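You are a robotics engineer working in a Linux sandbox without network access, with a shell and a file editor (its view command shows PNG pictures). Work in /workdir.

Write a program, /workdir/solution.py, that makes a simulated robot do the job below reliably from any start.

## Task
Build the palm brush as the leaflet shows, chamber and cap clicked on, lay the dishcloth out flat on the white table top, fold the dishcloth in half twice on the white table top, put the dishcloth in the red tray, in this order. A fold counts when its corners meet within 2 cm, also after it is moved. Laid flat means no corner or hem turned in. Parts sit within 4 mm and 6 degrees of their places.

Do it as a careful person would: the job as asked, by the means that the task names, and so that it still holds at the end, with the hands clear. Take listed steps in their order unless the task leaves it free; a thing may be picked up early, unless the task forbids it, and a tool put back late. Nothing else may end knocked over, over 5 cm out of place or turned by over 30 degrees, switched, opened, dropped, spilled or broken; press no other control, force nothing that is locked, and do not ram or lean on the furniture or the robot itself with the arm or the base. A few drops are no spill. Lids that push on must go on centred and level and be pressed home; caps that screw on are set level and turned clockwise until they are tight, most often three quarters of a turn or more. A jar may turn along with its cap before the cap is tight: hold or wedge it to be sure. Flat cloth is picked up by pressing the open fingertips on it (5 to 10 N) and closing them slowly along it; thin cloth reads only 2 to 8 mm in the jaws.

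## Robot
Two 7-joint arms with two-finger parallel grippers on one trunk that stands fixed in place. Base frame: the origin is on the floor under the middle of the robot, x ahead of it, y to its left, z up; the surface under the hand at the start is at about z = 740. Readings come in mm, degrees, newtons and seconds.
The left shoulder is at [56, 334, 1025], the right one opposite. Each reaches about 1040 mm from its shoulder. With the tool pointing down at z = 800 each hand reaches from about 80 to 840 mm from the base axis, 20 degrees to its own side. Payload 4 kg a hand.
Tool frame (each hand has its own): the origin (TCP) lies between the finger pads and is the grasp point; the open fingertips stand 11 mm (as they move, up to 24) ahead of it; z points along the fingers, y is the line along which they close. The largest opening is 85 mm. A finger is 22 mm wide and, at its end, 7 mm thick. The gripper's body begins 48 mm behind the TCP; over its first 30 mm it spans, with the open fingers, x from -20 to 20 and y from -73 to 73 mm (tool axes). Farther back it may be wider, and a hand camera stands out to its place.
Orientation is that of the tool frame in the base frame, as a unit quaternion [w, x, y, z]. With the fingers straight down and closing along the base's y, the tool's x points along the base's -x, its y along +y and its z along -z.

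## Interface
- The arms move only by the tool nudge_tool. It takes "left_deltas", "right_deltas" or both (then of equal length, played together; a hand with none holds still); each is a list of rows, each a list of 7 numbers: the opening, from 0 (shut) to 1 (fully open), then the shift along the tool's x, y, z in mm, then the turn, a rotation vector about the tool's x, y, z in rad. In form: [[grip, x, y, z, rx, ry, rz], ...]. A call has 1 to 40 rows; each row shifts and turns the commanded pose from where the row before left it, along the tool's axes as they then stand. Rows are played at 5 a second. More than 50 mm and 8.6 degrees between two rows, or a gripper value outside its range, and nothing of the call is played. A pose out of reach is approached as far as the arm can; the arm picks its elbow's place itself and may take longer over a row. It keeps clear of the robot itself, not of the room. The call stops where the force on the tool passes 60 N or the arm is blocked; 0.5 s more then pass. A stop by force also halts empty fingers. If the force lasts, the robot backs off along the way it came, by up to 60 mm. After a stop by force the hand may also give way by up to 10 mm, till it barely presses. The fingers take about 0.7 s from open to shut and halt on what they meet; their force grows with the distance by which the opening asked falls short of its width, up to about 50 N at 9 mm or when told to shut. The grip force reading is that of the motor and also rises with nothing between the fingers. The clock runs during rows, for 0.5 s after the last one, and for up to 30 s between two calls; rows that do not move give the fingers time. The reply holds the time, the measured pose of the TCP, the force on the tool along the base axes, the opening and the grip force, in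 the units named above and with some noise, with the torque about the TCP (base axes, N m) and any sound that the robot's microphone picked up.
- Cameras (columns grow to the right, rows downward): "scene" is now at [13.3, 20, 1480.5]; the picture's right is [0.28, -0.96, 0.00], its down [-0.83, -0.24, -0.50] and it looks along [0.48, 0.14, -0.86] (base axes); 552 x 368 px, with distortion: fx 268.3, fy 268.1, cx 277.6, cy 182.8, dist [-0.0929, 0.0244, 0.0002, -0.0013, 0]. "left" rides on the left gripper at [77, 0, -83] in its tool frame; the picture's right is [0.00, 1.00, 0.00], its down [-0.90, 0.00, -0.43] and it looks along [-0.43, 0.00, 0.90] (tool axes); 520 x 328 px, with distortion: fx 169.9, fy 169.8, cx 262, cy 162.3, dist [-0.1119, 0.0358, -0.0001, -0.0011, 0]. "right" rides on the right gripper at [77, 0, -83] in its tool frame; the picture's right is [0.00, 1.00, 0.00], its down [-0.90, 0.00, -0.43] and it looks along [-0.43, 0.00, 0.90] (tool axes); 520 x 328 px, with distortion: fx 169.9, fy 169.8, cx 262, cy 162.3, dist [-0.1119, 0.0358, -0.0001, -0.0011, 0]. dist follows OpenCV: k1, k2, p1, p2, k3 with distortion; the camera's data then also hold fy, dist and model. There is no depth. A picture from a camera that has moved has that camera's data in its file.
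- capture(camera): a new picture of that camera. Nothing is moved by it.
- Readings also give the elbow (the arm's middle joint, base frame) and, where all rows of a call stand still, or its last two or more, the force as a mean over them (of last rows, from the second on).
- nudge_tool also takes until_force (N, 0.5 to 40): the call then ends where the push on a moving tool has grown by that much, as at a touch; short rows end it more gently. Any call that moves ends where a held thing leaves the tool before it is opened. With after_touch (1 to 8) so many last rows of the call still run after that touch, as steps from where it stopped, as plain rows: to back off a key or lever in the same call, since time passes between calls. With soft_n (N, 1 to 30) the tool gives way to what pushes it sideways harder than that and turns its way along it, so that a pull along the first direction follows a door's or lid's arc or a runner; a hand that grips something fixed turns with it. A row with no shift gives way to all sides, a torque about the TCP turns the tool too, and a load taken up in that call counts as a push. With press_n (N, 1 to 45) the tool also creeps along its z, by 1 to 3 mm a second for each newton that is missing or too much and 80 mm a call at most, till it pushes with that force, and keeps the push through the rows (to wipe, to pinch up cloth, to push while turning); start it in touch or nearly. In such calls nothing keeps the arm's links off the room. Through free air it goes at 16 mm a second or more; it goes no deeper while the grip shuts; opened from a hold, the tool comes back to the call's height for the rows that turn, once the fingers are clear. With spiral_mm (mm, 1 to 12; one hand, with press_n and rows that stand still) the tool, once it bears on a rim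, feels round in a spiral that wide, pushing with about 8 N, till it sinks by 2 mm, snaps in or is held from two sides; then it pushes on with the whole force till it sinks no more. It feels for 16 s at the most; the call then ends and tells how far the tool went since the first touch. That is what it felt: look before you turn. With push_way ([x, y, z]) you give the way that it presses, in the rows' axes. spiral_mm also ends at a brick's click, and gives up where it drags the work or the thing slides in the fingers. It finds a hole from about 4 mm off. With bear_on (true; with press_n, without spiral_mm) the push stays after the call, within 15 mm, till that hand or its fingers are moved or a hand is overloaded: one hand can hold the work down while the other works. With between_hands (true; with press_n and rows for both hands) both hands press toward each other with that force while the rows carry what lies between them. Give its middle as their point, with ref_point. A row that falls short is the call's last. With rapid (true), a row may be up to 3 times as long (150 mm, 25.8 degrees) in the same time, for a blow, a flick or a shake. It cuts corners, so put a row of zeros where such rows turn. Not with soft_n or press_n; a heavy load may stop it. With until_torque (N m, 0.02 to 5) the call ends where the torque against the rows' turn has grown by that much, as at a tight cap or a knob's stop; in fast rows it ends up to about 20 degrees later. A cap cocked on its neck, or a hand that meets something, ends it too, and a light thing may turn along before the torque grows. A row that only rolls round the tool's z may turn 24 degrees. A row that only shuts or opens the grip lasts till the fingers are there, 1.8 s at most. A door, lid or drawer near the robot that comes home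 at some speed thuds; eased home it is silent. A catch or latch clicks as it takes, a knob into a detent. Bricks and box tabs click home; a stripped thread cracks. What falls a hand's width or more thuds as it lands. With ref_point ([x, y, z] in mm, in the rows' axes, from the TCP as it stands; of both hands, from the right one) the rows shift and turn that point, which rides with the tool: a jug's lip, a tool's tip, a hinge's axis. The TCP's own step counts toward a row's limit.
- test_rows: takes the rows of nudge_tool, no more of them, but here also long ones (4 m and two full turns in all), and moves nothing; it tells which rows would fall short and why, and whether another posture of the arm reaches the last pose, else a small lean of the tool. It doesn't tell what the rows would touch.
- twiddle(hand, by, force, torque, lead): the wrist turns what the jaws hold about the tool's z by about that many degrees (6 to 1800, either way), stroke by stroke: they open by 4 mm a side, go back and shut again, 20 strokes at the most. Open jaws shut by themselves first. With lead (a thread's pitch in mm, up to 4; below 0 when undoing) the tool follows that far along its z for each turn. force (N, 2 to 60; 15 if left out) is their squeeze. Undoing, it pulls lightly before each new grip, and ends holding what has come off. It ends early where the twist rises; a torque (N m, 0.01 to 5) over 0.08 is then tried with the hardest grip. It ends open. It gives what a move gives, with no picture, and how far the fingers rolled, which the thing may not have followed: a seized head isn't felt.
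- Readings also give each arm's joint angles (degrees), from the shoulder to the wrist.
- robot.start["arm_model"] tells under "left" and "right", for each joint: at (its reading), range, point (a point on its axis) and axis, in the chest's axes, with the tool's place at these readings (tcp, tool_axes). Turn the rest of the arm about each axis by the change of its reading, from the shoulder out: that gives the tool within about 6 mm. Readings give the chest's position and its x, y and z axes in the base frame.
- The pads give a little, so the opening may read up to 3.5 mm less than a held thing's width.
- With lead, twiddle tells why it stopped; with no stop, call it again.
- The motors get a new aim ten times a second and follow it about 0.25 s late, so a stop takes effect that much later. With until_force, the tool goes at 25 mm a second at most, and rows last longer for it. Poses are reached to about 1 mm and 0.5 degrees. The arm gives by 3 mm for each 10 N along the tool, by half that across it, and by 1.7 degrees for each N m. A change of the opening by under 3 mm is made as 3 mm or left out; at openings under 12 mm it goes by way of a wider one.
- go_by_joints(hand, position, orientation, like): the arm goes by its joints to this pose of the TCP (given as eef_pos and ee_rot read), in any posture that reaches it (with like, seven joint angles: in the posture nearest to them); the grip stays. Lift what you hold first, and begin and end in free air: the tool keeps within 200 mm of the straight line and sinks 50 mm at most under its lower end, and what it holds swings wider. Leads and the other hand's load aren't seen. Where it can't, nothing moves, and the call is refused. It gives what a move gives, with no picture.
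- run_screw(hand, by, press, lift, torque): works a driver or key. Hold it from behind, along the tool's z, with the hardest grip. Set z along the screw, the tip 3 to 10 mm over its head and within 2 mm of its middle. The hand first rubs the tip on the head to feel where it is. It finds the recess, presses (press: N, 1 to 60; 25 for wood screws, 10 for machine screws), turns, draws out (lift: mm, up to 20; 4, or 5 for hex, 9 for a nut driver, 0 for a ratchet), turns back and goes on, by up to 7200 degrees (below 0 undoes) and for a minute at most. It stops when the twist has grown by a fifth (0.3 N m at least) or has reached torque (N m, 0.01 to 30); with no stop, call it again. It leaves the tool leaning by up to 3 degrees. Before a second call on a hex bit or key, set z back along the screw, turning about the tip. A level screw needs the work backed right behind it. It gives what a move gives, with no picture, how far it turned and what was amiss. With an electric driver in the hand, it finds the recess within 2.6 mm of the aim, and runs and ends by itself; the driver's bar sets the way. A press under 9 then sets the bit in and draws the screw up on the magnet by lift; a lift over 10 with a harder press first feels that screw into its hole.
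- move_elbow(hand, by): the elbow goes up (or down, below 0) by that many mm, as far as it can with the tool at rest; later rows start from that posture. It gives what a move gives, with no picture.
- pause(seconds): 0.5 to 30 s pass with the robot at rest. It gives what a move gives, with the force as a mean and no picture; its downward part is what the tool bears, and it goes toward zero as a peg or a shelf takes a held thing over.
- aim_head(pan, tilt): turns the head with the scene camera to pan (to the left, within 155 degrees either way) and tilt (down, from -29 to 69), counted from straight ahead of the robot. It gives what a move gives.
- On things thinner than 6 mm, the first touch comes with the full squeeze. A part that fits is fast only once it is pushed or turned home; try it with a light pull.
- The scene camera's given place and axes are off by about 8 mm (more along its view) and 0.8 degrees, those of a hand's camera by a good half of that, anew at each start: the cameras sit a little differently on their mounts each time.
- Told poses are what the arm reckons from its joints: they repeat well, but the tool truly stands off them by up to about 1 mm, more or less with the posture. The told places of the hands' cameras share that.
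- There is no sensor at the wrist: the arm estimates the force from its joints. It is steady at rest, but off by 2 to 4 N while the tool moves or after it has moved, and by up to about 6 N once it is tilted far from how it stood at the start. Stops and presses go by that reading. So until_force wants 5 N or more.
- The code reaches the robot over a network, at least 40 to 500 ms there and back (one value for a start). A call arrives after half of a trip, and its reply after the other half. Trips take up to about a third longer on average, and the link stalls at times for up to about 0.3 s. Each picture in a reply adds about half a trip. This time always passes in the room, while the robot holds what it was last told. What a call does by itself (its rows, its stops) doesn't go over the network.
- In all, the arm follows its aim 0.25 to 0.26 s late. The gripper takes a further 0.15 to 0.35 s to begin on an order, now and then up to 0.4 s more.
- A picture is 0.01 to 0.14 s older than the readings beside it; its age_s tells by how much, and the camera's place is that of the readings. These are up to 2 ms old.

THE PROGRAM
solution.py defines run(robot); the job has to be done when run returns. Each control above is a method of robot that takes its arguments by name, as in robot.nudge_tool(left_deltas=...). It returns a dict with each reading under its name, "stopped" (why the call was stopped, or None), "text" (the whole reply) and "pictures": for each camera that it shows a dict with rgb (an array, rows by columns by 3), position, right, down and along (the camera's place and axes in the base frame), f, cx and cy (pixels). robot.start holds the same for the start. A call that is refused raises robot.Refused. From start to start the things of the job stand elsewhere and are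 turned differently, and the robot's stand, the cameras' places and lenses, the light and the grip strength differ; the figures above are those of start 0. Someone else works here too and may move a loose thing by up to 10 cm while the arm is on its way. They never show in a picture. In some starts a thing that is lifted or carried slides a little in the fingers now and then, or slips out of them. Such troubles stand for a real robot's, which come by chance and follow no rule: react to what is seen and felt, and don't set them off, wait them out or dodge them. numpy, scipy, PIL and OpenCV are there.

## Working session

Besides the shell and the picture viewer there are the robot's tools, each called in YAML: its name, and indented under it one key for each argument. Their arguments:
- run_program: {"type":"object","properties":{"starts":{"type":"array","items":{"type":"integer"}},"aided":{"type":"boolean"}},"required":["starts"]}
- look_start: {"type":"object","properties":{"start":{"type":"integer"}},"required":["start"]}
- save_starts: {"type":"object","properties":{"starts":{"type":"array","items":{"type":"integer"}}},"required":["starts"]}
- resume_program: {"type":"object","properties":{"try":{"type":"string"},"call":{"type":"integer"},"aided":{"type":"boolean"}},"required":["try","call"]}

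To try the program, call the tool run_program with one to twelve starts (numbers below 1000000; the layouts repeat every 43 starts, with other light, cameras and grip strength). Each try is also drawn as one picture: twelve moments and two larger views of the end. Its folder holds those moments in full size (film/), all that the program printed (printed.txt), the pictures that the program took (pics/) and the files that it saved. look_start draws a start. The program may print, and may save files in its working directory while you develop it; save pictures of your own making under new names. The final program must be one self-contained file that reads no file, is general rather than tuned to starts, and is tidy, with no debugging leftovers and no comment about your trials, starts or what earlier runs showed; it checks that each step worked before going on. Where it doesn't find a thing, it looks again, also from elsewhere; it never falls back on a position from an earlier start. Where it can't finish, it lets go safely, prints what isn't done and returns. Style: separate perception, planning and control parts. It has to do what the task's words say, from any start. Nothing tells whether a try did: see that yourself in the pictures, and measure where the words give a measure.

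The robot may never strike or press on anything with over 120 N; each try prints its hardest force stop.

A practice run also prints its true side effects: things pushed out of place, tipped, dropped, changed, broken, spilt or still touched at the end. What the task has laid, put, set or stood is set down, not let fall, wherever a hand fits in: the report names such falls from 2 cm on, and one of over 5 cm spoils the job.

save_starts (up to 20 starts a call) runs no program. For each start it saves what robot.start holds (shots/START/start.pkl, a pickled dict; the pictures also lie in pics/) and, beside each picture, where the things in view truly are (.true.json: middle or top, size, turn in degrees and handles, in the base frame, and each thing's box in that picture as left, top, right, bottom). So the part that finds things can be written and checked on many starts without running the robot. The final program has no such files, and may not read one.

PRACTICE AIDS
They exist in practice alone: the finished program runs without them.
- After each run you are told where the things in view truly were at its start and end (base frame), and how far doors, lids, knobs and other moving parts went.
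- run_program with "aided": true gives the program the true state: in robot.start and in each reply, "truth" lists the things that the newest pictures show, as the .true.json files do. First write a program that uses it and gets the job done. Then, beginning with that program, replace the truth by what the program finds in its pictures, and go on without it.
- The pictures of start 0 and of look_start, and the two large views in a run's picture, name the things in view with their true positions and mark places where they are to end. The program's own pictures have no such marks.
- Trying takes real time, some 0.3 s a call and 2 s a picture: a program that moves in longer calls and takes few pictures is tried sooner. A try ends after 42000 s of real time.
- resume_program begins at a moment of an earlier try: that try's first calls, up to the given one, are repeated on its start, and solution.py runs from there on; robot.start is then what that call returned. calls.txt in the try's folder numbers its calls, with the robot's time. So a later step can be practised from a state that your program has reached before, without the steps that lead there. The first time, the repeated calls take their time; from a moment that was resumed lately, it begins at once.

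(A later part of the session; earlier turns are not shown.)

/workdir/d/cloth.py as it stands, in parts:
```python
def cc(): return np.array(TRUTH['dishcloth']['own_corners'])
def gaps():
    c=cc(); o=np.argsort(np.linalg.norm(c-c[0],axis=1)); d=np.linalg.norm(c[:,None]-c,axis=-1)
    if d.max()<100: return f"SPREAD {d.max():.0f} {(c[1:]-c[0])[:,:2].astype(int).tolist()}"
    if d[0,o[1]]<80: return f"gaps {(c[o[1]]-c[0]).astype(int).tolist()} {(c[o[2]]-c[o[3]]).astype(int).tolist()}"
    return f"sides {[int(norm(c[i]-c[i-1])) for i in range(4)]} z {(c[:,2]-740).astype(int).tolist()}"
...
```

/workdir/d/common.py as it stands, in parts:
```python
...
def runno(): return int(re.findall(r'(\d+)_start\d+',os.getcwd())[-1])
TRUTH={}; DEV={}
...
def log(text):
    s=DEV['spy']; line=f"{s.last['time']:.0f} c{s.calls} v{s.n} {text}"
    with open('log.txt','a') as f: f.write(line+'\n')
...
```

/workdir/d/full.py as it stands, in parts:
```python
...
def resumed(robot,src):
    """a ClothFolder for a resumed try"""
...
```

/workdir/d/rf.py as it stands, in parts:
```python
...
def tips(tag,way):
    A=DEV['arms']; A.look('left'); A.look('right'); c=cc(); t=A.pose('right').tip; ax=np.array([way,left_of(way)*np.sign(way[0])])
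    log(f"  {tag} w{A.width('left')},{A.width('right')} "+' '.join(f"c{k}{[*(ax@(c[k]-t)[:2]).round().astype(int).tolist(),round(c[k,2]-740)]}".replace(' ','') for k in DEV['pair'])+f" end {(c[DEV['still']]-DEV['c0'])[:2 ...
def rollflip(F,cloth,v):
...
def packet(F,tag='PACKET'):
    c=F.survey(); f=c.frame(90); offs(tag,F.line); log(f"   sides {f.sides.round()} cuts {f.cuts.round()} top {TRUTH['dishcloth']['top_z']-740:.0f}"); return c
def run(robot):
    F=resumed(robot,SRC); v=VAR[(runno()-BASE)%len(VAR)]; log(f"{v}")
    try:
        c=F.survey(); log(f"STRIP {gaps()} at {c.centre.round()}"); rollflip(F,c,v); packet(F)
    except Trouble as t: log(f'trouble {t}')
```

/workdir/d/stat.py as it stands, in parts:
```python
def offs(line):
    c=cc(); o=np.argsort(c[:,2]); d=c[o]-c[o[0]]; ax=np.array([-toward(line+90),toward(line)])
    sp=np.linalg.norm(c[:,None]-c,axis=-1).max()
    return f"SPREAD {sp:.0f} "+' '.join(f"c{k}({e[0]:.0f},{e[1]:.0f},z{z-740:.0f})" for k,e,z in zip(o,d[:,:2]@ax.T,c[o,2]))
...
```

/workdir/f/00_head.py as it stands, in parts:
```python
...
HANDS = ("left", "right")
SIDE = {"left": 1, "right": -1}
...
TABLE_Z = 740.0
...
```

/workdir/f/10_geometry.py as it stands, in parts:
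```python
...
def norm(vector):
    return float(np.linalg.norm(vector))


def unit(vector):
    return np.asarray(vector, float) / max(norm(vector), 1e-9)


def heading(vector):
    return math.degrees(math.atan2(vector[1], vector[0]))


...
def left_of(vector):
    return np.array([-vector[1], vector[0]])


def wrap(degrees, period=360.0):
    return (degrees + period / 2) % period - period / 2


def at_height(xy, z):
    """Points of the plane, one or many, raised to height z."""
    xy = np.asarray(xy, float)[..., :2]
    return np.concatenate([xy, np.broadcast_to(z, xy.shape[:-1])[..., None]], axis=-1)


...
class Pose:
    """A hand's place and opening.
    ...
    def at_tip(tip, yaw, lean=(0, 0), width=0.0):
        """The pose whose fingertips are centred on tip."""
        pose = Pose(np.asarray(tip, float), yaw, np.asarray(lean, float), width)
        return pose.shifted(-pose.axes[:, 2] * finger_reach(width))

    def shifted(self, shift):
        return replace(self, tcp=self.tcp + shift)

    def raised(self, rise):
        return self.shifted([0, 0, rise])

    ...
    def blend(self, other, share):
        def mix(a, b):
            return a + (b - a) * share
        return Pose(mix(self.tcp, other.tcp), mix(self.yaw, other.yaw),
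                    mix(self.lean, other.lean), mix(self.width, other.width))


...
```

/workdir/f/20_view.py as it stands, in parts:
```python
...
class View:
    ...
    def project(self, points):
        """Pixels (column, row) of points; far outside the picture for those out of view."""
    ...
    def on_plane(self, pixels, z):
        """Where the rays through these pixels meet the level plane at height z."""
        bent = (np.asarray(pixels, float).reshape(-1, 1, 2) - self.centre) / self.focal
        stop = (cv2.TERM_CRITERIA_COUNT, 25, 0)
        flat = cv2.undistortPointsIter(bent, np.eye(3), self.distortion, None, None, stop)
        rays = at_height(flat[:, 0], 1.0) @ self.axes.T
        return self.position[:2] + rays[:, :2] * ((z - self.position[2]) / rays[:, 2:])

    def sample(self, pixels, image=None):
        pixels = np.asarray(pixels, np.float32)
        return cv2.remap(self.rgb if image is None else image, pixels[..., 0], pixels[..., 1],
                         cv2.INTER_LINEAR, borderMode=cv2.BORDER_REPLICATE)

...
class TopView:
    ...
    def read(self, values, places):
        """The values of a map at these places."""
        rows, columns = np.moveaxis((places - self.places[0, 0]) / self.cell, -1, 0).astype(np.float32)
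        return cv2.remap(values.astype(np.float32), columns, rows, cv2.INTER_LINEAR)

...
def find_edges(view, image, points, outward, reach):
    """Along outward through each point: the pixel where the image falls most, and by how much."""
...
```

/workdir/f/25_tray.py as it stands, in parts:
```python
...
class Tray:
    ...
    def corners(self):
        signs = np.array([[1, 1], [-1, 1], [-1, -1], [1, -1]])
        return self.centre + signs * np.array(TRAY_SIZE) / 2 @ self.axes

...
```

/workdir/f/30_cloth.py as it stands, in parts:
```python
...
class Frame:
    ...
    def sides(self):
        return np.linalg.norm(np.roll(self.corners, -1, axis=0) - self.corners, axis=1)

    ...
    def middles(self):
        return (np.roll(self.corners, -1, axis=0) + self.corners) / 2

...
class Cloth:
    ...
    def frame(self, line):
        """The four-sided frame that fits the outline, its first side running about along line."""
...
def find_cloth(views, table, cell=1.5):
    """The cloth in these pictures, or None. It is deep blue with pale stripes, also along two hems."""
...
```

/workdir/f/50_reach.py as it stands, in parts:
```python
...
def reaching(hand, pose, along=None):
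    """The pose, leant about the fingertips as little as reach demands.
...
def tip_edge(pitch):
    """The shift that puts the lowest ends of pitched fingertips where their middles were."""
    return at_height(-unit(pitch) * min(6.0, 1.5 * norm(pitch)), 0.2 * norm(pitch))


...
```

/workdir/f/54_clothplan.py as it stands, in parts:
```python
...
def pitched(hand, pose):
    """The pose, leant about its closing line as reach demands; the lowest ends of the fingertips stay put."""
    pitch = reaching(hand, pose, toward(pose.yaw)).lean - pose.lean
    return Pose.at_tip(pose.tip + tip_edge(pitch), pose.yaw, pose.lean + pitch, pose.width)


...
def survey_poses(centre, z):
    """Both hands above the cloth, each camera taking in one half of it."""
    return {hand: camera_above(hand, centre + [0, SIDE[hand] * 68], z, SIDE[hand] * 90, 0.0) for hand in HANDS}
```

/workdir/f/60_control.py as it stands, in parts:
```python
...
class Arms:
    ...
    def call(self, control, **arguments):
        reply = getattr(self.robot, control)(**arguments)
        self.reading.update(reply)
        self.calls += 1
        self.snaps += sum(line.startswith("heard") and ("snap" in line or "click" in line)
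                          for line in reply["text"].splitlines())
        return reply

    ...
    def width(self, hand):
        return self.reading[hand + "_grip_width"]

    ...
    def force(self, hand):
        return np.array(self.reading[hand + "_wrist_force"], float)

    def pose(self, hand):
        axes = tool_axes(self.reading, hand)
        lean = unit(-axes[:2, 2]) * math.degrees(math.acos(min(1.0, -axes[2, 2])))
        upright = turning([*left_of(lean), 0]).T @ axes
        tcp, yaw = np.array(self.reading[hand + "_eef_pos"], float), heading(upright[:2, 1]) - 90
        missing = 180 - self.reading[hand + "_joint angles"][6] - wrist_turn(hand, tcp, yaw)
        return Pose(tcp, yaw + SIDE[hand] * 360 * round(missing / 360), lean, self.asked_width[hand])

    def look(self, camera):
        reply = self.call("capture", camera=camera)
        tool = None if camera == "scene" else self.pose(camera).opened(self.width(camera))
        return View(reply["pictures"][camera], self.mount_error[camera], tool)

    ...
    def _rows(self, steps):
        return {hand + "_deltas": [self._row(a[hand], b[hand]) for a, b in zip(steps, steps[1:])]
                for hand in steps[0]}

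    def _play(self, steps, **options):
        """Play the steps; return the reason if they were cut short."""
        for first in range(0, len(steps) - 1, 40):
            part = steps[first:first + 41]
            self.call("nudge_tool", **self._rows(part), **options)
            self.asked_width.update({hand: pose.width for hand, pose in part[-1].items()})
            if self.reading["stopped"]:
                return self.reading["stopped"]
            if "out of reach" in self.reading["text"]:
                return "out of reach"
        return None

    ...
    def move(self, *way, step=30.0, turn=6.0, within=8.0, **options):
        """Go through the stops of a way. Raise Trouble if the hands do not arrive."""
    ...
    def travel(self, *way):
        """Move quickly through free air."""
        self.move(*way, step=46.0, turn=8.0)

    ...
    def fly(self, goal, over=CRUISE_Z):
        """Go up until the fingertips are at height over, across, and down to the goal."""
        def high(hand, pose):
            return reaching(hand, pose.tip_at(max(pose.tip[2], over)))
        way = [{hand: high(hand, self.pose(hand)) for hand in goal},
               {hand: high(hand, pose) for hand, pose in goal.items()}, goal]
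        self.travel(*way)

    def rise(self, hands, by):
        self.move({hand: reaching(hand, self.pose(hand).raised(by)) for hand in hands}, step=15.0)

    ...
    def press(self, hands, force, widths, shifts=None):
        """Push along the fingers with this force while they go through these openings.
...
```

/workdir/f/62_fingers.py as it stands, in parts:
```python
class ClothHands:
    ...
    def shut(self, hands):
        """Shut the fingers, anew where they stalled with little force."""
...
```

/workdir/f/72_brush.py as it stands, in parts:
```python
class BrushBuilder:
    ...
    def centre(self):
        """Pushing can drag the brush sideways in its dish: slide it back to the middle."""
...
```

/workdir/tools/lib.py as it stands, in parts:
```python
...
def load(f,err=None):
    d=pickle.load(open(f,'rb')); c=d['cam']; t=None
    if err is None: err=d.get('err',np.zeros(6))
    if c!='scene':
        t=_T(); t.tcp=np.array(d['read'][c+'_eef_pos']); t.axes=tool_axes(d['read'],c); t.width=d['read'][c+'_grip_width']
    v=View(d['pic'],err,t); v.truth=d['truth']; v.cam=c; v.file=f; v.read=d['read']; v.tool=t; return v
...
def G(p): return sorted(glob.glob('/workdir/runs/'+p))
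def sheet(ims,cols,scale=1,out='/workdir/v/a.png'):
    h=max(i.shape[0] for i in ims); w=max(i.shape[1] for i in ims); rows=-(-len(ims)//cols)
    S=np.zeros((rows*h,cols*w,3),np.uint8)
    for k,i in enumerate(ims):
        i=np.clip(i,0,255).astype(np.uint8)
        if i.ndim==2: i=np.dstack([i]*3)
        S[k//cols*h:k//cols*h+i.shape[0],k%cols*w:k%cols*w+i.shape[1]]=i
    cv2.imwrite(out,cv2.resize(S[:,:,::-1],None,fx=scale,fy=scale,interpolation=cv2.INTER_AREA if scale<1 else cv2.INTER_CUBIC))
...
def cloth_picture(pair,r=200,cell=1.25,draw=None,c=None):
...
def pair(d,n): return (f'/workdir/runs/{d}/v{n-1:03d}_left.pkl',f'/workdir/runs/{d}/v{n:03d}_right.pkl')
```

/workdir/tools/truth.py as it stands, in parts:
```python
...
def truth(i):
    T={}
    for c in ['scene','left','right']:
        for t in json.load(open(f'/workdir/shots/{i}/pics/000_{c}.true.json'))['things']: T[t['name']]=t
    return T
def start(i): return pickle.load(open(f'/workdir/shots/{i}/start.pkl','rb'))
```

```bash
cd /workdir && cat tools/lib.py tools/sv.py && ls runs/107_start59/film && python - <<'P'
import pickle
d=pickle.load(open('shots/0/start.pkl','rb'))
for h in ('right',):
    m=d['arm_model'][h]
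    for k,v in (m.items() if isinstance(m,dict) else enumerate(m)): print(k,v)
P
ls shots/0/pics
```

```text
import glob,pickle,sys,numpy as np,cv2,math
exec('\n'.join(open(f).read() for f in sorted(glob.glob('/workdir/f/*.py'))))
class _T: pass
def load(f,err=None):
    d=pickle.load(open(f,'rb')); c=d['cam']; t=None
    if err is None: err=d.get('err',np.zeros(6))
    if c!='scene':
        t=_T(); t.tcp=np.array(d['read'][c+'_eef_pos']); t.axes=tool_axes(d['read'],c); t.width=d['read'][c+'_grip_width']
    v=View(d['pic'],err,t); v.truth=d['truth']; v.cam=c; v.file=f; v.read=d['read']; v.tool=t; return v
np.set_printoptions(precision=2,suppress=True,linewidth=150)
def G(p): return sorted(glob.glob('/workdir/runs/'+p))
def sheet(ims,cols,scale=1,out='/workdir/v/a.png'):
    h=max(i.shape[0] for i in ims); w=max(i.shape[1] for i in ims); rows=-(-len(ims)//cols)
    S=np.zeros((rows*h,cols*w,3),np.uint8)
    for k,i in enumerate(ims):
        i=np.clip(i,0,255).astype(np.uint8)
        if i.ndim==2: i=np.dstack([i]*3)
        S[k//cols*h:k//cols*h+i.shape[0],k%cols*w:k%cols*w+i.shape[1]]=i
    cv2.imwrite(out,cv2.resize(S[:,:,::-1],None,fx=scale,fy=scale,interpolation=cv2.INTER_AREA if scale<1 else cv2.INTER_CUBIC))
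def crop(v,P,r,z=3):
    u=v.project(np.array(P,float)); im=cv2.getRectSubPix(v.rgb,(2*r,2*r),(float(u[0]),float(u[1]))); return cv2.resize(im,None,fx=z,fy=z,interpolation=cv2.INTER_CUBIC)
def surveys(d):
    """pairs of consecutive left/right views with the cloth, of a run folder"""
    out=[]
    for f in sorted(glob.glob(d+'/v*_left.pkl')):
        n=int(f[-12:-9]); g=f[:-12]+'%03d_right.pkl'%(n+1)
        import os
        if os.path.exists(g): out.append((f,g))
    return out
def cloth_picture(pair,r=200,cell=1.25,draw=None,c=None):
    vs=[load(f) for f in pair]; t=vs[1].truth['dishcloth']; c=np.array(t['centre'][:2]) if c is None else c
    g=grid_of(c-r,c+r,cell)[::-1,::-1]; acc=0; ws=0
    for v in vs:
        px=v.project(at_height(g,741.)); w=v.shows(px)*np.exp(-np.linalg.norm(g-v.position[:2],axis=-1)/15)+1e-30
        acc=acc+v.sample(px)*w[...,None]; ws=ws+w
    im=np.ascontiguousarray(np.clip(acc/ws[...,None],0,255).astype(np.uint8))
    P=lambda p:(int(round((c[1]+r-p[1])/cell-1)),int(round((c[0]+r-p[0])/cell-1)))
    for k,p in enumerate(t['own_corners']):
        cv2.circle(im,P(p),2,(255,0,0),-1); cv2.putText(im,str(k),(P(p)[0]+4,P(p)[1]),0,.4,(255,0,0))
    cv2.putText(im,pair[0].split('/')[-2]+' '+pair[0][-13:-9]+' %.2f'%t['lies_open'],(3,12),0,.4,(0,0,0))
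    if draw: draw(im,P,vs)
    return im
def outline_draw(im,P,vs):
    c=find_cloth(vs,Table(215,-640))
    if c is None: return
    for p in c.outline[::4]: cv2.circle(im,P(p),0,(255,255,0),-1)
    for k in c.extremes():
        cv2.line(im,P(k.place),P(k.place+k.outward*(5+25*k.quality)),(0,255,0),1)
    for m,w,(a,b) in corner_pairs(c)[:1]: cv2.line(im,P(a.place),P(b.place),(255,0,255),1)
def frame_draw(im,P,vs):
    c=find_cloth(vs,Table(215,-640))
    if c is None: return
    for p in c.outline[::5]: cv2.circle(im,P(p),0,(255,255,0),-1)
    for k in c.frame(90).corners: cv2.circle(im,P(k),1,(0,255,0),-1)
def pair(d,n): return (f'/workdir/runs/{d}/v{n-1:03d}_left.pkl',f'/workdir/runs/{d}/v{n:03d}_right.pkl')
# sv.py RUN N [r] : last N surveys of each start
import sys
exec(open('/workdir/tools/lib.py').read())
n=int(sys.argv[2]); r=int(sys.argv[3]) if len(sys.argv)>3 else 200; ims=[]
ds=G(sys.argv[1]+'*')
for d in ds:
    seen=[int(l.split()[2][1:]) for l in open(d+'/log.txt') if ' SEEN' in l][-n:]
    if not seen: continue
    row=[cloth_picture(pair(d.split('/')[-1],k),r,r/(150 if n*len(ds)>6 else 220),outline_draw if len(sys.argv)>4 else None) for k in seen]
    ims+=row+[np.zeros_like(row[0])]*(n-len(row))
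sheet(ims,n if n>3 else min(2*n,len(ims)))
00_378s.png
01_378s.png
02_401s.png
03_401s.png
04_401s.png
05_401s.png
06_423s.png
07_423s.png
08_423s.png
09_423s.png
10_434s.png
11_434s.png
at [12.29, 24.1, -29.0, 81.68, 11.69, 77.23, 138.24]
range [[-175.0, 175.0], [-126.0, 126.0], [-175.0, 175.0], [2.0, 145.0], [-175.0, 175.0], [-117.0, 117.0], [-175.0, 175.0]]
point [[60.0, -330.0, -128.4], [61.1, -335.3, 0.0], [146.5, -323.2, 192.0], [226.5, -300.1, 385.3], [374.2, -159.9, 340.5], [451.1, -91.0, 317.0], [450.9, -90.8, 149.6]]
axis [[0.0, 0.0, 1.0], [-0.2128, 0.9771, 0.0], [-0.3991, -0.0869, -0.9128], [-0.6185, 0.7604, 0.198], [-0.7276, -0.6494, 0.2213], [-0.6658, 0.7461, 0.0004], [0.0005, -0.0002, 1.0]]
slides [False, False, False, False, False, False, False]
tcp [450.9, -90.8, 7.5]
tool_axes [[-1.0, 0.0002, 0.0005], [0.0002, 1.0, 0.0002], [-0.0005, 0.0002, -1.0]]
000_left.json
000_left.png
000_left.true.json
000_right.json
000_right.png
000_right.true.json
000_scene.json
000_scene.png
000_scene.true.json
```

View /workdir/runs/107_start59/film.png

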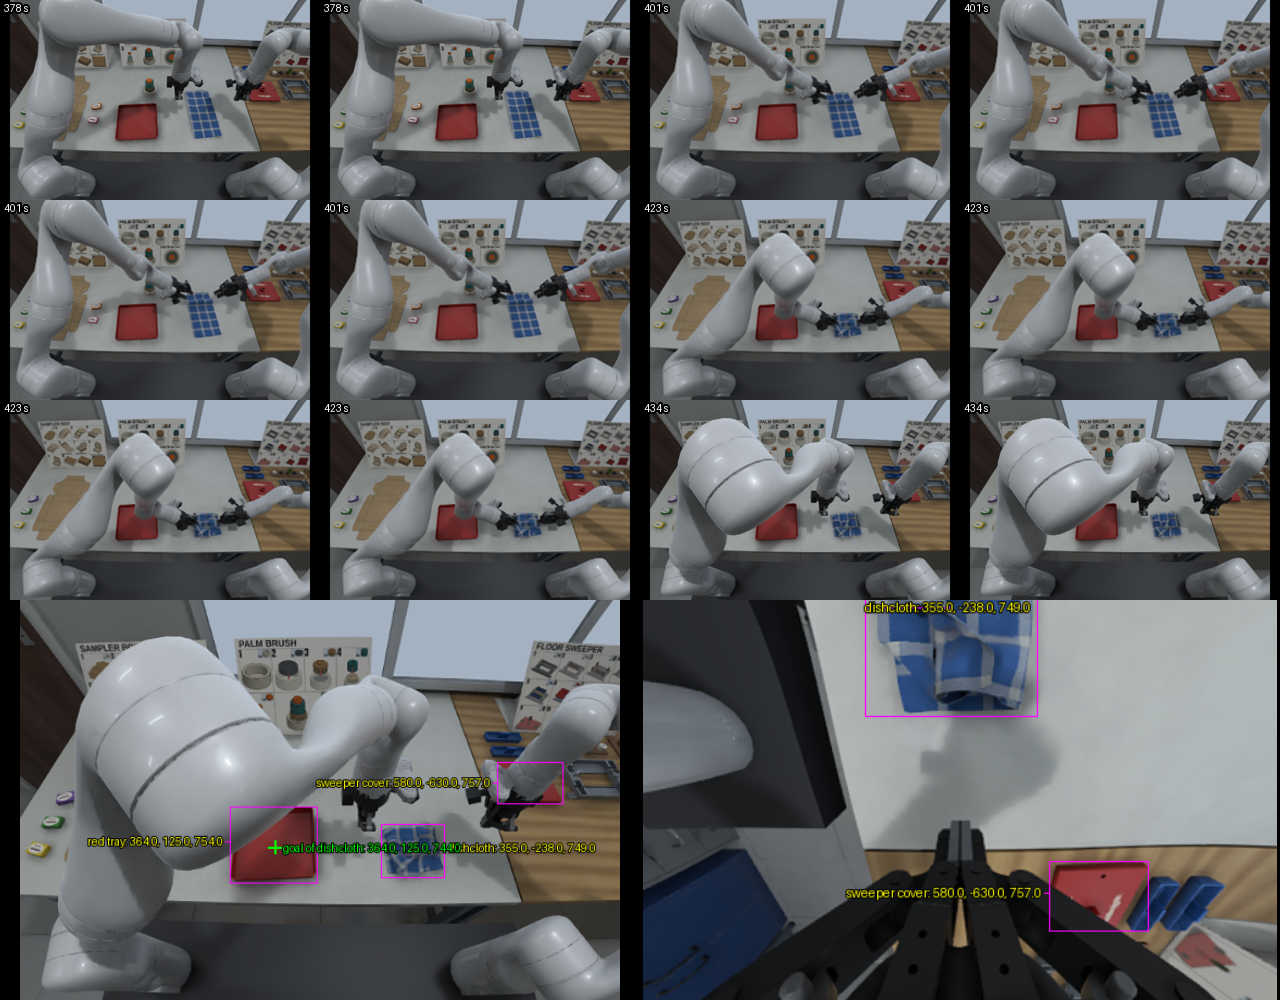

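```bash
cd /workdir && python - <<'P'
import pickle,glob
for f in sorted(glob.glob('runs/096_start*/bench.pkl')):
    d=pickle.load(open(f,'rb')); print(f.split('/')[1],{k:round(v) for k,v in d['table'].items()},d['tray']['centre'].round(),round(d['tray']['yaw']),d['brush'])
P
grep -h "meet" runs/100*/log.txt runs/09[789]*/log.txt runs/10[1-7]*/log.txt | cut -c1-260 | head -5; cat f/20_view.py | sed -n 1,148p
```

```text
096_start52 {'front': 258, 'right': -564} [396. 109.] 90 [614. -41.]
096_start53 {'front': 210, 'right': -540} [342.  23.] 87 [563. -31.]
096_start54 {'front': 204, 'right': -564} [364. 142.] 2 [494. -93.]
096_start55 {'front': 198, 'right': -543} [339.  79.] 5 [597. 162.]
096_start56 {'front': 300, 'right': -675} [438.  23.] 87 [ 736. -165.]
096_start57 {'front': 207, 'right': -546} [367.  87.] 75 [568. -60.]
096_start58 {'front': 216, 'right': -543} [336.  89.] 4 [564. -34.]
096_start59 {'front': 201, 'right': -504} [363. 125.] 4 [571.  69.]
399 c32 v9   ! ["left hand out of reach, approached as far as the arm can: row 18 (row 18: the arm would meet the robot's body; short by 11.0 mm and 0.0 degrees)"]
# ======================================================================================
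# Perception
# ======================================================================================

class View:
    """A picture with the place of its camera; tool is the pose of the hand that carries it."""

    def __init__(self, picture, mount_error, tool=None):
        self.rgb = np.asarray(picture["rgb"], np.float32)
        self.focal = np.array([picture["f"], picture.get("fy", picture["f"])], float)
        self.centre = np.array([picture["cx"], picture["cy"]], float)
        self.distortion = np.array(picture.get("dist", np.zeros(5)), float)
        self.told_position = np.array(picture["position"], float)
        told = np.array([picture["right"], picture["down"], picture["along"]], float).T
        self.told_axes = Rotation.from_matrix(told).as_matrix()
        self.correct(mount_error)
        self.last_row = self._gripper_rows(tool)
        self.tints = self._tints()

    def _gripper_rows(self, tool):
        """For each column, the row where the gripper may begin."""
        rows, columns = self.rgb.shape[:2]
        if tool is None:
            return np.full(columns, rows - 2.0)
        half, tip = tool.width / 2, finger_reach(tool.width) + 5
        outline = np.array([[22, -100, -50], [15, -half - 16, tip], [15, half + 16, tip], [22, 100, -50],
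                            [15, 5 - half, tip], [15, half - 5, tip], [22, 0, -38]])
        u, v = self.project(tool.tcp + outline @ tool.axes.T).T
        last = np.interp(np.arange(columns), u[:4], v[:4], left=rows, right=rows)
        last[int(u[4]):int(u[5])] = v[6]
        return np.minimum(last, rows - 2.0)

    def _tints(self):
        """Per pixel: red and blue against green, and lightness; logarithms, 0 on the table."""
        red, green, blue = np.moveaxis(np.log(cv2.GaussianBlur(self.rgb, (0, 0), 0.7) + 4), -1, 0)
        tints = np.dstack([red - green, blue - green, green])
        pixels = self.project(at_height(grid_of(*WORK_AREA, 12.0), TABLE_Z))
        table = self.sample(pixels, tints)[self.shows(pixels)]
        table = table[np.abs(table[:, :2]).max(axis=1) < 0.22]
        if len(table) < 10:
            return tints - [0, 0, np.percentile(green, 90)]
        return tints - np.median(table[table[:, 2] >= np.median(table[:, 2])], axis=0)

    def correct(self, mount_error):
        """Apply the camera's error on its mount: a shift and a turn, in its own axes."""
        self.position = self.told_position + self.told_axes @ mount_error[:3]
        self.axes = self.told_axes @ turning(mount_error[3:])

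    def project(self, points):
        """Pixels (column, row) of points; far outside the picture for those out of view."""
        local = (np.asarray(points, float) - self.position) @ self.axes
        depth = np.maximum(local[..., 2], 1e-3)
        x, y = np.clip(local[..., 0] / depth, -4, 4), np.clip(local[..., 1] / depth, -4, 4)
        k1, k2, p1, p2, k3 = self.distortion
        r2 = x * x + y * y
        gain = 1 + r2 * (k1 + r2 * (k2 + r2 * k3))
        bent = np.stack([x * gain + 2 * p1 * x * y + p2 * (r2 + 2 * x * x),
                         y * gain + 2 * p2 * x * y + p1 * (r2 + 2 * y * y)], axis=-1)
        return bent * self.focal + self.centre

    def on_plane(self, pixels, z):
        """Where the rays through these pixels meet the level plane at height z."""
        bent = (np.asarray(pixels, float).reshape(-1, 1, 2) - self.centre) / self.focal
        stop = (cv2.TERM_CRITERIA_COUNT, 25, 0)
        flat = cv2.undistortPointsIter(bent, np.eye(3), self.distortion, None, None, stop)
        rays = at_height(flat[:, 0], 1.0) @ self.axes.T
        return self.position[:2] + rays[:, :2] * ((z - self.position[2]) / rays[:, 2:])

    def sample(self, pixels, image=None):
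        pixels = np.asarray(pixels, np.float32)
        return cv2.remap(self.rgb if image is None else image, pixels[..., 0], pixels[..., 1],
                         cv2.INTER_LINEAR, borderMode=cv2.BORDER_REPLICATE)

    def shows(self, pixels):
        """Which pixels lie in the picture and clear of the gripper."""
        u, v = pixels[..., 0], pixels[..., 1]
        column = np.clip(u, 0, len(self.last_row) - 1).astype(int)
        return (u > 1) & (u < len(self.last_row) - 2) & (v > 1) & (v < self.last_row[column])


class TopView:
    """A picture redrawn as a map of the level plane at height z."""

    def __init__(self, view, z, low, high, cell):
        self.cell = cell
        self.places = grid_of(low, high, cell)
        pixels = view.project(at_height(self.places, z))
        self.seen = view.shows(pixels)
        self.tints = view.sample(pixels, view.tints)
        self.red, self.blue, self.light = np.moveaxis(self.tints, -1, 0)

    def place(self, cells):
        """Places of cells given in OpenCV's order."""
        return self.places[0, 0] + np.asarray(cells, float)[..., ::-1] * self.cell

    def read(self, values, places):
        """The values of a map at these places."""
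        rows, columns = np.moveaxis((places - self.places[0, 0]) / self.cell, -1, 0).astype(np.float32)
        return cv2.remap(values.astype(np.float32), columns, rows, cv2.INTER_LINEAR)

    def ring_mean(self, values, inner, outer):
        """For each cell, the mean of the values from inner to outer mm around it."""
        count = int(outer / self.cell) + 1
        radii = np.linalg.norm(grid_of([-count] * 2, [count + 1] * 2, 1), axis=-1) * self.cell
        ring = ((radii >= inner) & (radii <= outer)).astype(np.float32)
        seen = self.seen.astype(np.float32)
        weight = np.maximum(cv2.filter2D(seen, -1, ring), 0.7 * ring.sum())
        return cv2.filter2D(values.astype(np.float32) * seen, -1, ring) / weight

    def patches(self, mask):
        """The connected patches of a mask, largest first."""
        count, labels, stats, _ = cv2.connectedComponentsWithStats(mask.astype(np.uint8))
        order = 1 + np.argsort(-stats[1:, cv2.CC_STAT_AREA])
        return [labels == label for label in order[:8]]

    def outline(self, patch):
        """The outer edge of a patch, anticlockwise, a point each millimetre."""
        fine = cv2.resize(cv2.GaussianBlur(patch.astype(np.float32), (0, 0), 0.8), None, fx=3, fy=3) > 0.45
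        contours = cv2.findContours(fine.astype(np.uint8), cv2.RETR_EXTERNAL, cv2.CHAIN_APPROX_NONE)[0]
        points = gaussian_filter1d(self.place((max(contours, key=len)[:, 0] - 1) / 3), 3, axis=0, mode="wrap")
        if cv2.contourArea(points.astype(np.float32), oriented=True) < 0:
            points = points[::-1]
        run = np.cumsum(np.linalg.norm(points - np.roll(points, 1, axis=0), axis=1))
        return np.stack([np.interp(np.arange(run[-1]), run, axis, period=run[-1]) for axis in points.T], axis=1)

    def shape(self, operation, mask, size):
        """Open, close, grow or shrink a mask with a disc of this diameter."""
        cells = 2 * int(size / self.cell / 2) + 1
        disc = cv2.getStructuringElement(cv2.MORPH_ELLIPSE, (cells, cells))
        return cv2.morphologyEx(mask.astype(np.uint8), operation, disc).astype(bool)


def ramp(values, low, high):
    """0 at low, 1 at high, and level beyond them."""
    return np.clip((values - low) / (high - low), 0, 1)


def find_edges(view, image, points, outward, reach):
    """Along outward through each point: the pixel where the image falls most, and by how much."""
    offsets = np.linspace(-reach, reach, 49)
    pixels = view.project(points[:, None] + offsets[None, :, None] * outward[:, None])
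    profiles = cv2.GaussianBlur(view.sample(pixels, image.astype(np.float32)), (9, 1), 1.5)
    falls = profiles[:, :-2] - profiles[:, 2:]
    peaks = np.maximum(falls - 0.6 * falls.max(axis=1, keepdims=True), 0)
    peaks *= np.abs(np.arange(47) - falls.argmax(axis=1)[:, None]) < 12
    steps = (peaks * offsets[1:-1]).sum(axis=1) / np.maximum(peaks.sum(axis=1), 1e-9)
    contrast = np.where(peaks > 0, falls, 0).sum(axis=1) * view.shows(pixels).all(axis=1) / 2
    return view.project(points + steps[:, None] * outward), contrast
```

```bash
cd /workdir && python - <<'P'
exec(open('/workdir/tools/lib.py').read())
ims=[]
for s in (52,53,57,59):
    f=G(f'096_start{s}/v*_scene.pkl')[-1]; v=load(f); ims.append(v.rgb)
sheet(ims,2)
P
```

```text
(no output)
```

View /workdir/v/a.png

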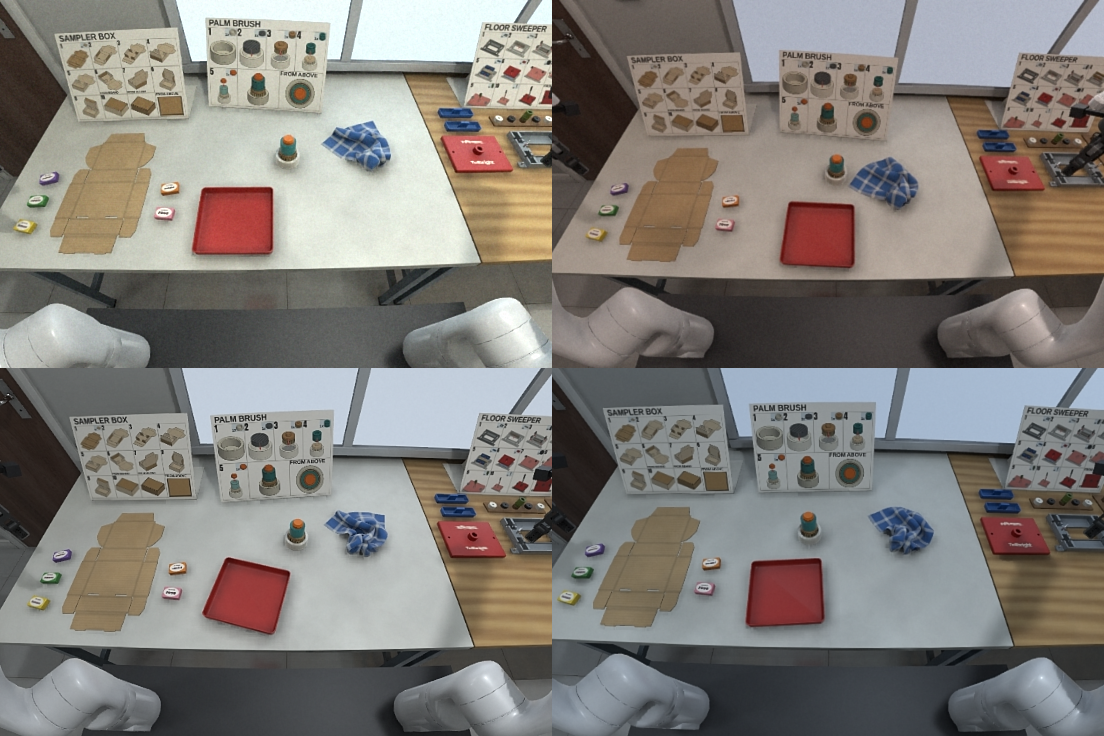

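```bash
cd /workdir
cat > d/eg.py <<'E'
def find_front(views,table,y):
    """a point of the table's front edge and the way out over it"""
    found=[]
    for view in views:
        pts=at_height([[table.front+5,k] for k in np.arange(max(y-200,table.right+20),y+200,8.0)],TABLE_Z)
        px,contrast=find_edges(view,view.tints[...,2],pts,np.tile([-1.0,0,0],(len(pts),1)),36)
        xy=view.on_plane(px,TABLE_Z); ins=view.sample(view.project(at_height(xy+[7,0],TABLE_Z))[None],view.tints)[0]
        ok=(contrast>0.4)&(np.abs(ins[:,:2]).max(axis=1)<0.1)&(ins[:,2]>-0.6)
        found+=list(xy[ok])
    x,yy=np.array(found).T
    fit=least_squares(lambda p:p[0]+p[1]*(yy-y)-x,[np.median(x),0],loss='cauchy')
    log(f"  front {fit.x[0]:.1f} slope {math.degrees(fit.x[1]):.1f} n {len(x)} in {(np.abs(fit.fun)<1.5).mean():.2f}")
    return np.array([fit.x[0],y]),unit([-1,fit.x[1]])
def face_pose(edge,out,yaw,lean,width,z,fwd=(0,0)):
    """lower pad's tip edge at edge (xy) and height z"""
    s,c=math.sin(math.radians(lean)),math.cos(math.radians(lean))
    return Pose.at_tip(at_height(edge-out*width/2*c,TABLE_Z+z+width/2*s),yaw,out*lean+np.array(fwd),width)
def tips(tag,way,pic=True):
    A=DEV['arms']
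    if pic: A.look('left'); A.look('right')
    c=cc(); t=A.pose('right').tip; ax=np.array([way,left_of(way)])
    log(f"  {tag} w{A.width('left')},{A.width('right')} f{norm(A.force('left')):.0f},{norm(A.force('right')):.0f} "+' '.join(f"c{k}{[*(ax@(c[k]-t)[:2]).round().astype(int).tolist(),round(c[k,2]-740)]}".replace(' ','') for k in DEV['pair'])+f" end {(c[DEV['still']]-DEV['c0'])[:2].round()}")
def look2(F):
    A=F.arms; A.fly(survey_poses(F.expected,872),over=872); vs=[A.look(h) for h in HANDS]
    return find_cloth(vs,F.bench.table),vs
def slide_to_edge(F,cloth,edge,y,over,v):
    A,H=F.arms,F.hands; fr=cloth.frame(90); P,out=edge
    along=unit(fr.middles[0]-fr.middles[2]); ins=over+v.get('ins',14)
    a=fr.middles[2]+along*ins; b=P+left_of(out)*(y-P[1])/left_of(out)[1]-out*(ins-over)
    turn=wrap(heading(-out)-heading(along)); w=v.get('ws',78)
    def plan(h):
        S=Pose.at_tip(at_height(a,TABLE_Z+10),heading(along)+SIDE[h]*180,width=w); E=Pose.at_tip(at_height(b,TABLE_Z+10),S.yaw+turn,width=w)
        lean=max((pitched(h,p).lean for p in (S,E)),key=norm); return h,Pose.at_tip(S.tip+tip_edge(lean),S.yaw,lean,w)
    h,S=plan('right'); other='left'
    log(f"  slide {h} {(b-a).round()} turn {turn:.0f} lean {S.lean.round()}")
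    A.fly({h:S.raised(50),other:reaching(other,Pose.at_tip([450,100,900],90))},over=865); A.move({h:S},step=12.0,within=25.0)
    A.press([h],v.get('fs',5),[w]*3)
    now=A.pose(h); n=max(2,math.ceil(norm(b-a)/10),math.ceil(abs(turn)/3))
    goal=replace(now.shifted(at_height(b-a,0.0)),yaw=now.yaw+turn)
    A.call('nudge_tool',**A._rows([{h:now.blend(goal,i/n)} for i in range(n+1)]),press_n=v.get('fs',5))
    A.rise([h],40); F.expected=b-out*(norm(fr.middles[0]-fr.middles[2])/2-ins)
    return fr.sides[[1,3]]
def edge_grip(F,fr,lengths,edge,v):
    A,H=F.arms,F.hands; P,out_=edge; K=fr.corners; L=v.get('L',45); bite=v.get('a',20); w=v.get('w',50)
    end=dict(left=K[1],right=K[0]); along={'left':unit(K[1]-K[2]),'right':unit(K[0]-K[3])}; length=dict(zip(HANDS,lengths))
    way=-out_; out={h:left_of(way)*SIDE[h] for h in HANDS}; clear=v.get('clear',17)
    grip={h:end[h]-along[h]*(((end[h]-P)@way+clear)/(along[h]@way)) for h in HANDS}
    s={h:length[h]-norm(end[h]-grip[h]) for h in HANDS}; log(f"  grip from end {[round(x) for x in s.values()]}")
    y0={h:heading(way)+SIDE[h]*180 for h in HANDS}
    G=lambda b,z,x=w:{h:face_pose(grip[h]-out[h]*b,out[h],y0[h],L,x,z) for h in HANDS}
    low=v.get('low',-20)
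    A.fly(G(-14,50),over=865); A.move(G(-14,low),step=15.0); tips('before',way); A.move(G(bite,low),step=8.0); tips('in',way)
    A.move(*[G(bite,z,x) for x,z in zip(np.linspace(w,0,8)[1:],np.linspace(low,2,8)[1:])],G(bite,2,0),G(bite,2,0)); H.shut(HANDS); tips('held',way)
    return grip,s,end,along,out,y0,way
def mark(p):
    c=cc(); k=np.argsort(np.linalg.norm(c[:,:2]-p,axis=1))[:2]; DEV['pair']=sorted(k,key=lambda i:c[i,2]); DEV['still']=int(np.argmax(np.linalg.norm(c-c[k[0]],axis=1))); DEV['c0']=c[DEV['still']]
def rollflip(F,v):
    A,H=F.arms,F.hands; cloth,vs=look2(F); log(f"STRIP {gaps()} at {cloth.centre.round()}")
    edge=find_front(vs,F.bench.table,cloth.centre[1])
    lengths=slide_to_edge(F,cloth,edge,v.get('y',cloth.centre[1]),v.get('o',32),v)
    cloth,vs=look2(F); fr=cloth.frame(90); log(f"SLID {gaps()} {fr.sides.round()} was {lengths.round()} z {(cc()[:,2]-740).round()}"); mark(fr.corners[3])
    find_front(vs,F.bench.table,cloth.centre[1])
    grip,s,end,along,out,y0,way=edge_grip(F,fr,lengths,edge,v)
    L=v.get('L',45); bite=v.get('a',20); zl=v.get('z',13)
    goal={h:end[h]-along[h]*(s[h]+v.get('short',0)) for h in HANDS}
    def at(q,z,roll,lean=L):
        return {h:Pose.at_tip(at_height(grip[h]*(1-q)+goal[h]*q-out[h]*bite,TABLE_Z+z),y0[h]+SIDE[h]*roll,out[h]*lean) for h in HANDS}
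    A.move(at(0.02,22,10),at(0.2,68,55,L+8),at(0.48,98,95,L+12),at(0.75,72,145,L+8),at(0.95,32,175),step=15.0,turn=8.0)
    A.move(at(1,zl,180),step=8.0); tips('down',way)
    E=lambda b,x,z:{h:face_pose(goal[h]-out[h]*b,out[h],y0[h]+SIDE[h]*180,L,x,z) for h in HANDS}
    A.move(*[E(bite,x,zl) for x in (12,24,24,24)]); A.move(E(-18,24,zl),step=8.0); A.move(E(-22,24,60))
    A.travel({h:replace(A.pose(h).raised(60),yaw=SIDE[h]*270,lean=out[h]*20) for h in HANDS})
    F.expected=(fr.middles[0]-way*74); F.line=90
def packet(F,tag='PACKET'):
    c,vs=look2(F); f=c.frame(90); offs(tag,F.line); log(f"   sides {f.sides.round()} cuts {f.cuts.round()} top {TRUTH['dishcloth']['top_z']-740:.0f}"); return c
def run(robot):
    F=resumed(robot,SRC); v=VAR[(runno()-BASE)%len(VAR)]; log(f"{v}")
    try: rollflip(F,v); packet(F)
    except Trouble as t: log(f'trouble {t}')
E
cat > d/v.py <<'E'
SRC='096'; BASE=108
VAR=[dict(y=-290)]
E
./mk cloth full fv eg v
```

```text
(no output)
```

resume_program:
  try: "096_start59"
  call: 184
  aided: true

```text
start 59: the program ran to its end; ended at 436 s after 34 calls; force stops 0; side effects: none; picture: runs/108_start59/film.png
truly, at the start (base frame, mm): drip dish middle [572.0, 68.0, 756.0], turned -90.0 degrees; drain grid middle [644.0, 156.0, 748.0], turned 85.0 degrees; bristle head middle [679.0, 0.0, 758.0], turned 30.0 degrees; soap chamber middle [669.0, 235.0, 759.0], turned 22.0 degrees; push cap middle [504.0, -42.0, 750.0], turned -47.0 degrees; dishcloth middle [583.0, -245.0, 760.0], its own corners [[555.0, -192.0, 741.0], [529.0, -290.0, 741.0], [643.0, -318.0, 741.0], [662.0, -128.0, 741.0]], 34% lying open; white table top top [610.0, 200.0, 740.0], turned 90.0 degrees; set tray top [364.0,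 125.0, 744.0], turned -86.0 degrees; sandal soap middle [455.0, 365.0, 749.0], turned -81.0 degrees; rose soap middle [370.0, 365.0, 749.0], turned -95.0 degrees; sampler box right back ear middle [511.0, 464.0, 741.0], turned to 0.0 degrees (shut 90.0, open 0.0); red tray middle [364.0, 125.0, 754.0], turned -86.0 degrees; sampler box right side middle [422.0, 464.0, 741.0], turned to -0.0 degrees (shut 90.0, open 0.0); sampler box right lid wing middle [598.0, 475.0, 741.0], turned to 0.0 degrees (shut 90.0, open 0.0); sampler box right front ear middle [332.0, 464.0, 741.0], turned to -0.0 degrees (shut 90.0, open 0.0); sampler box back wall middle [511.0, 570.0, 741.0], turned to -0.0 degrees (shut 90.0, open 0.0)
truly, at the end (base frame, mm): drip dish middle [571.0, 69.0, 756.0], turned -90.0 degrees; bristle head middle [573.0, 68.0, 782.0], turned -51.0 degrees; soap chamber middle [573.0, 68.0, 812.0], turned 18.0 degrees; push cap middle [573.0, 68.0, 835.0], turned -33.0 degrees; dishcloth middle [401.0, -275.0, 745.0], its own corners [[480.0, -321.0, 741.0], [472.0, -321.0, 756.0], [481.0, -335.0, 741.0], [477.0, -326.0, 742.0]], 26% lying open; white table top top [610.0, 200.0, 740.0], turned 90.0 degrees; set tray top [364.0, 125.0, 744.0], turned -86.0 degrees; red tray middle [364.0, 125.0, 754.0], turned -86.0 degrees; sweeper cover middle [580.0, -630.0, 757.0], turned -90.0 degrees; dust pan middle [705.0, -630.0, 756.0], turned -90.0 degrees
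truly, parts that move: sampler box right back ear turns from 90 (shut) to 0 (open) degrees: 0 at the start, 0 to 0 on the way, 0 at the end; sampler box right side turns from 90 (shut) to 0 (open) degrees: -0 at the start, -0 to -0 on the way, -0 at the end; sampler box right lid wing turns from 90 (shut) to 0 (open) degrees: 0 at the start, 0 to 0 on the way, 0 at the end; sampler box right front ear turns from 90 (shut) to 0 (open) degrees: -0 at the start, -0 to -0 on the way, -0 at the end; sampler box back wall turns from 90 (shut) to 0 (open) degrees: -0 at the start, -0 to -0 on the way, -0 at the end; sampler box front wall turns from 90 (shut) to 0 (open) degrees: -0 at the start, -0 to -0 on the way, -0 at the end; sampler box left side turns from 90 (shut) to 0 (open) degrees: -0 at the start, -0 to -0 on the way, -0 at the end; sampler box wall top turns from 90 (shut) to 0 (open) degrees: -0 at the start, -0 to -0 on the way, -0 at the end
```

```bash
cd /workdir && tools/lg 108 . 30; grep -h '!' runs/108*/log.txt | cut -c1-250 | head -5
```

```text
== 108_start59
379 c1 v1 {'y': -290}
381 c4 v3 STRIP gaps [-6, -4, 2] [0, 0, -9] at [ 429. -226.]
381 c4 v3   front 208.1 slope 0.2 n 53 in 1.00
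381 c4 v3   slide right [-103.  -54.] turn -6 lean [16. -0.]
397 c12 v5 SLID gaps [-6, -4, 1] [4, -1, -7] [140. 264. 129. 290.] was [302. 298.] z [ 5. -8. -1.  6.]
397 c12 v5   front 200.8 slope 2.9 n 25 in 0.64
397 c12 v5   grip from end [20, 10]
404 c16 v7   before w49.9,50.4 f1,3 c1[0,-4,-19] c2[-6,-4,-13] end [-9.  3.]
407 c19 v9   in w49.9,50.4 f2,2 c1[1,-20,-16] c2[-11,-33,0] end [-9.  3.]
411 c23 v11   held w0.0,2.3 f3,3 c1[2,-3,4] c2[-13,-16,19] end [-12.   3.]
420 c27 v13   down w0.0,2.3 f3,4 c1[0,-2,17] c2[9,-17,30] end [-4.  6.]
435 c34 v15   PACKET spread 22 c0(0,0,z1) c2(1,-14,z1) c3(-3,-5,z2) c1(-8,-0,z16)
435 c34 v15    sides [158. 152. 149. 148.] cuts [ 7. 13.  1.  6.] top 21
```

```bash
cd /workdir && python - <<'P'
exec(open('/workdir/tools/lib.py').read())
ims=[load(G(f'108*/v{n:03d}_*.pkl')[0]).rgb[:300,60:460] for n in (4,5,14,6,8,10,7,9,11,12,13,15)]
sheet(ims,3,0.9)
P
```

```text
(no output)
```

View /workdir/v/a.png

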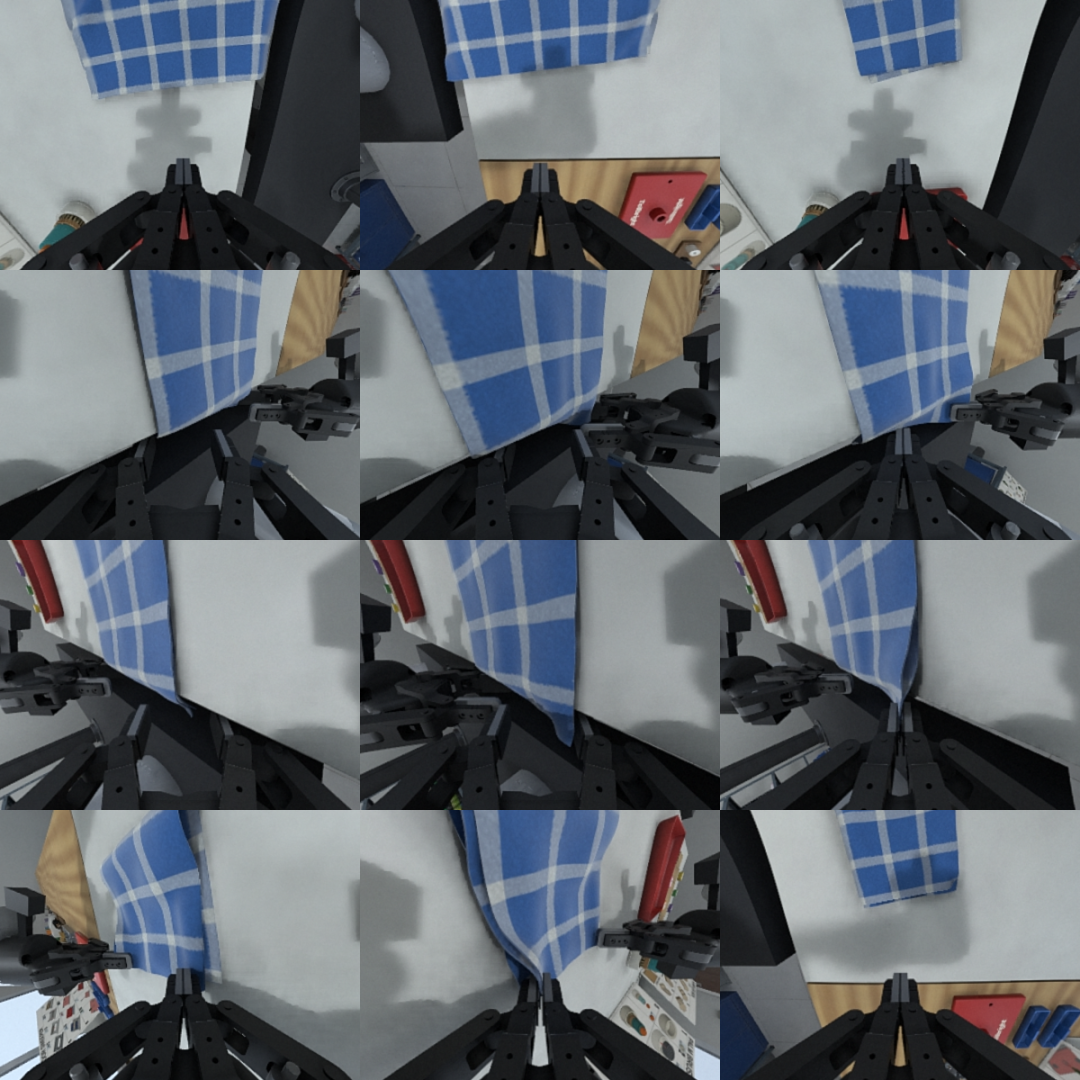

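```bash
cd /workdir && python - <<'P'
exec(open('/workdir/tools/lib.py').read())
for n in (3,4,5,6,7,9,11):
    v=load(G(f'108*/v{n:03d}_*.pkl')[0]); print(n,v.read['time'],(np.array(v.truth['dishcloth']['own_corners'])-[0,0,740]).round().astype(int).tolist(), v.truth['dishcloth']['top_z'])
print(v.truth['white table top'])
ims=[cloth_picture(pair('108_start59',n),200,1.0,frame_draw) for n in (3,5,15)]
sheet(ims,3)
P
```

```text
3 380.7 [[584, -280, 4], [292, -310, 1], [292, -310, 10], [578, -284, 6]] 752.0
4 397.1 [[482, -329, 5], [191, -364, -8], [187, -363, -1], [476, -333, 6]] 752.0
5 397.1 [[482, -329, 5], [191, -364, -8], [187, -363, -1], [476, -333, 6]] 752.0
6 404.2 [[473, -326, 5], [191, -364, -19], [185, -364, -13], [468, -330, 6]] 752.0
7 404.2 [[473, -326, 5], [191, -364, -19], [185, -364, -13], [468, -330, 6]] 752.0
9 406.9 [[473, -326, 5], [190, -346, -16], [178, -359, 0], [468, -330, 6]] 752.0
11 411.4 [[470, -326, 4], [193, -347, 4], [178, -360, 19], [464, -330, 6]] 760.0
{'name': 'white table top', 'top': [610.0, 200.0, 740.0], 'size': [1380.0, 790.0], 'yaw': 90.0}
```

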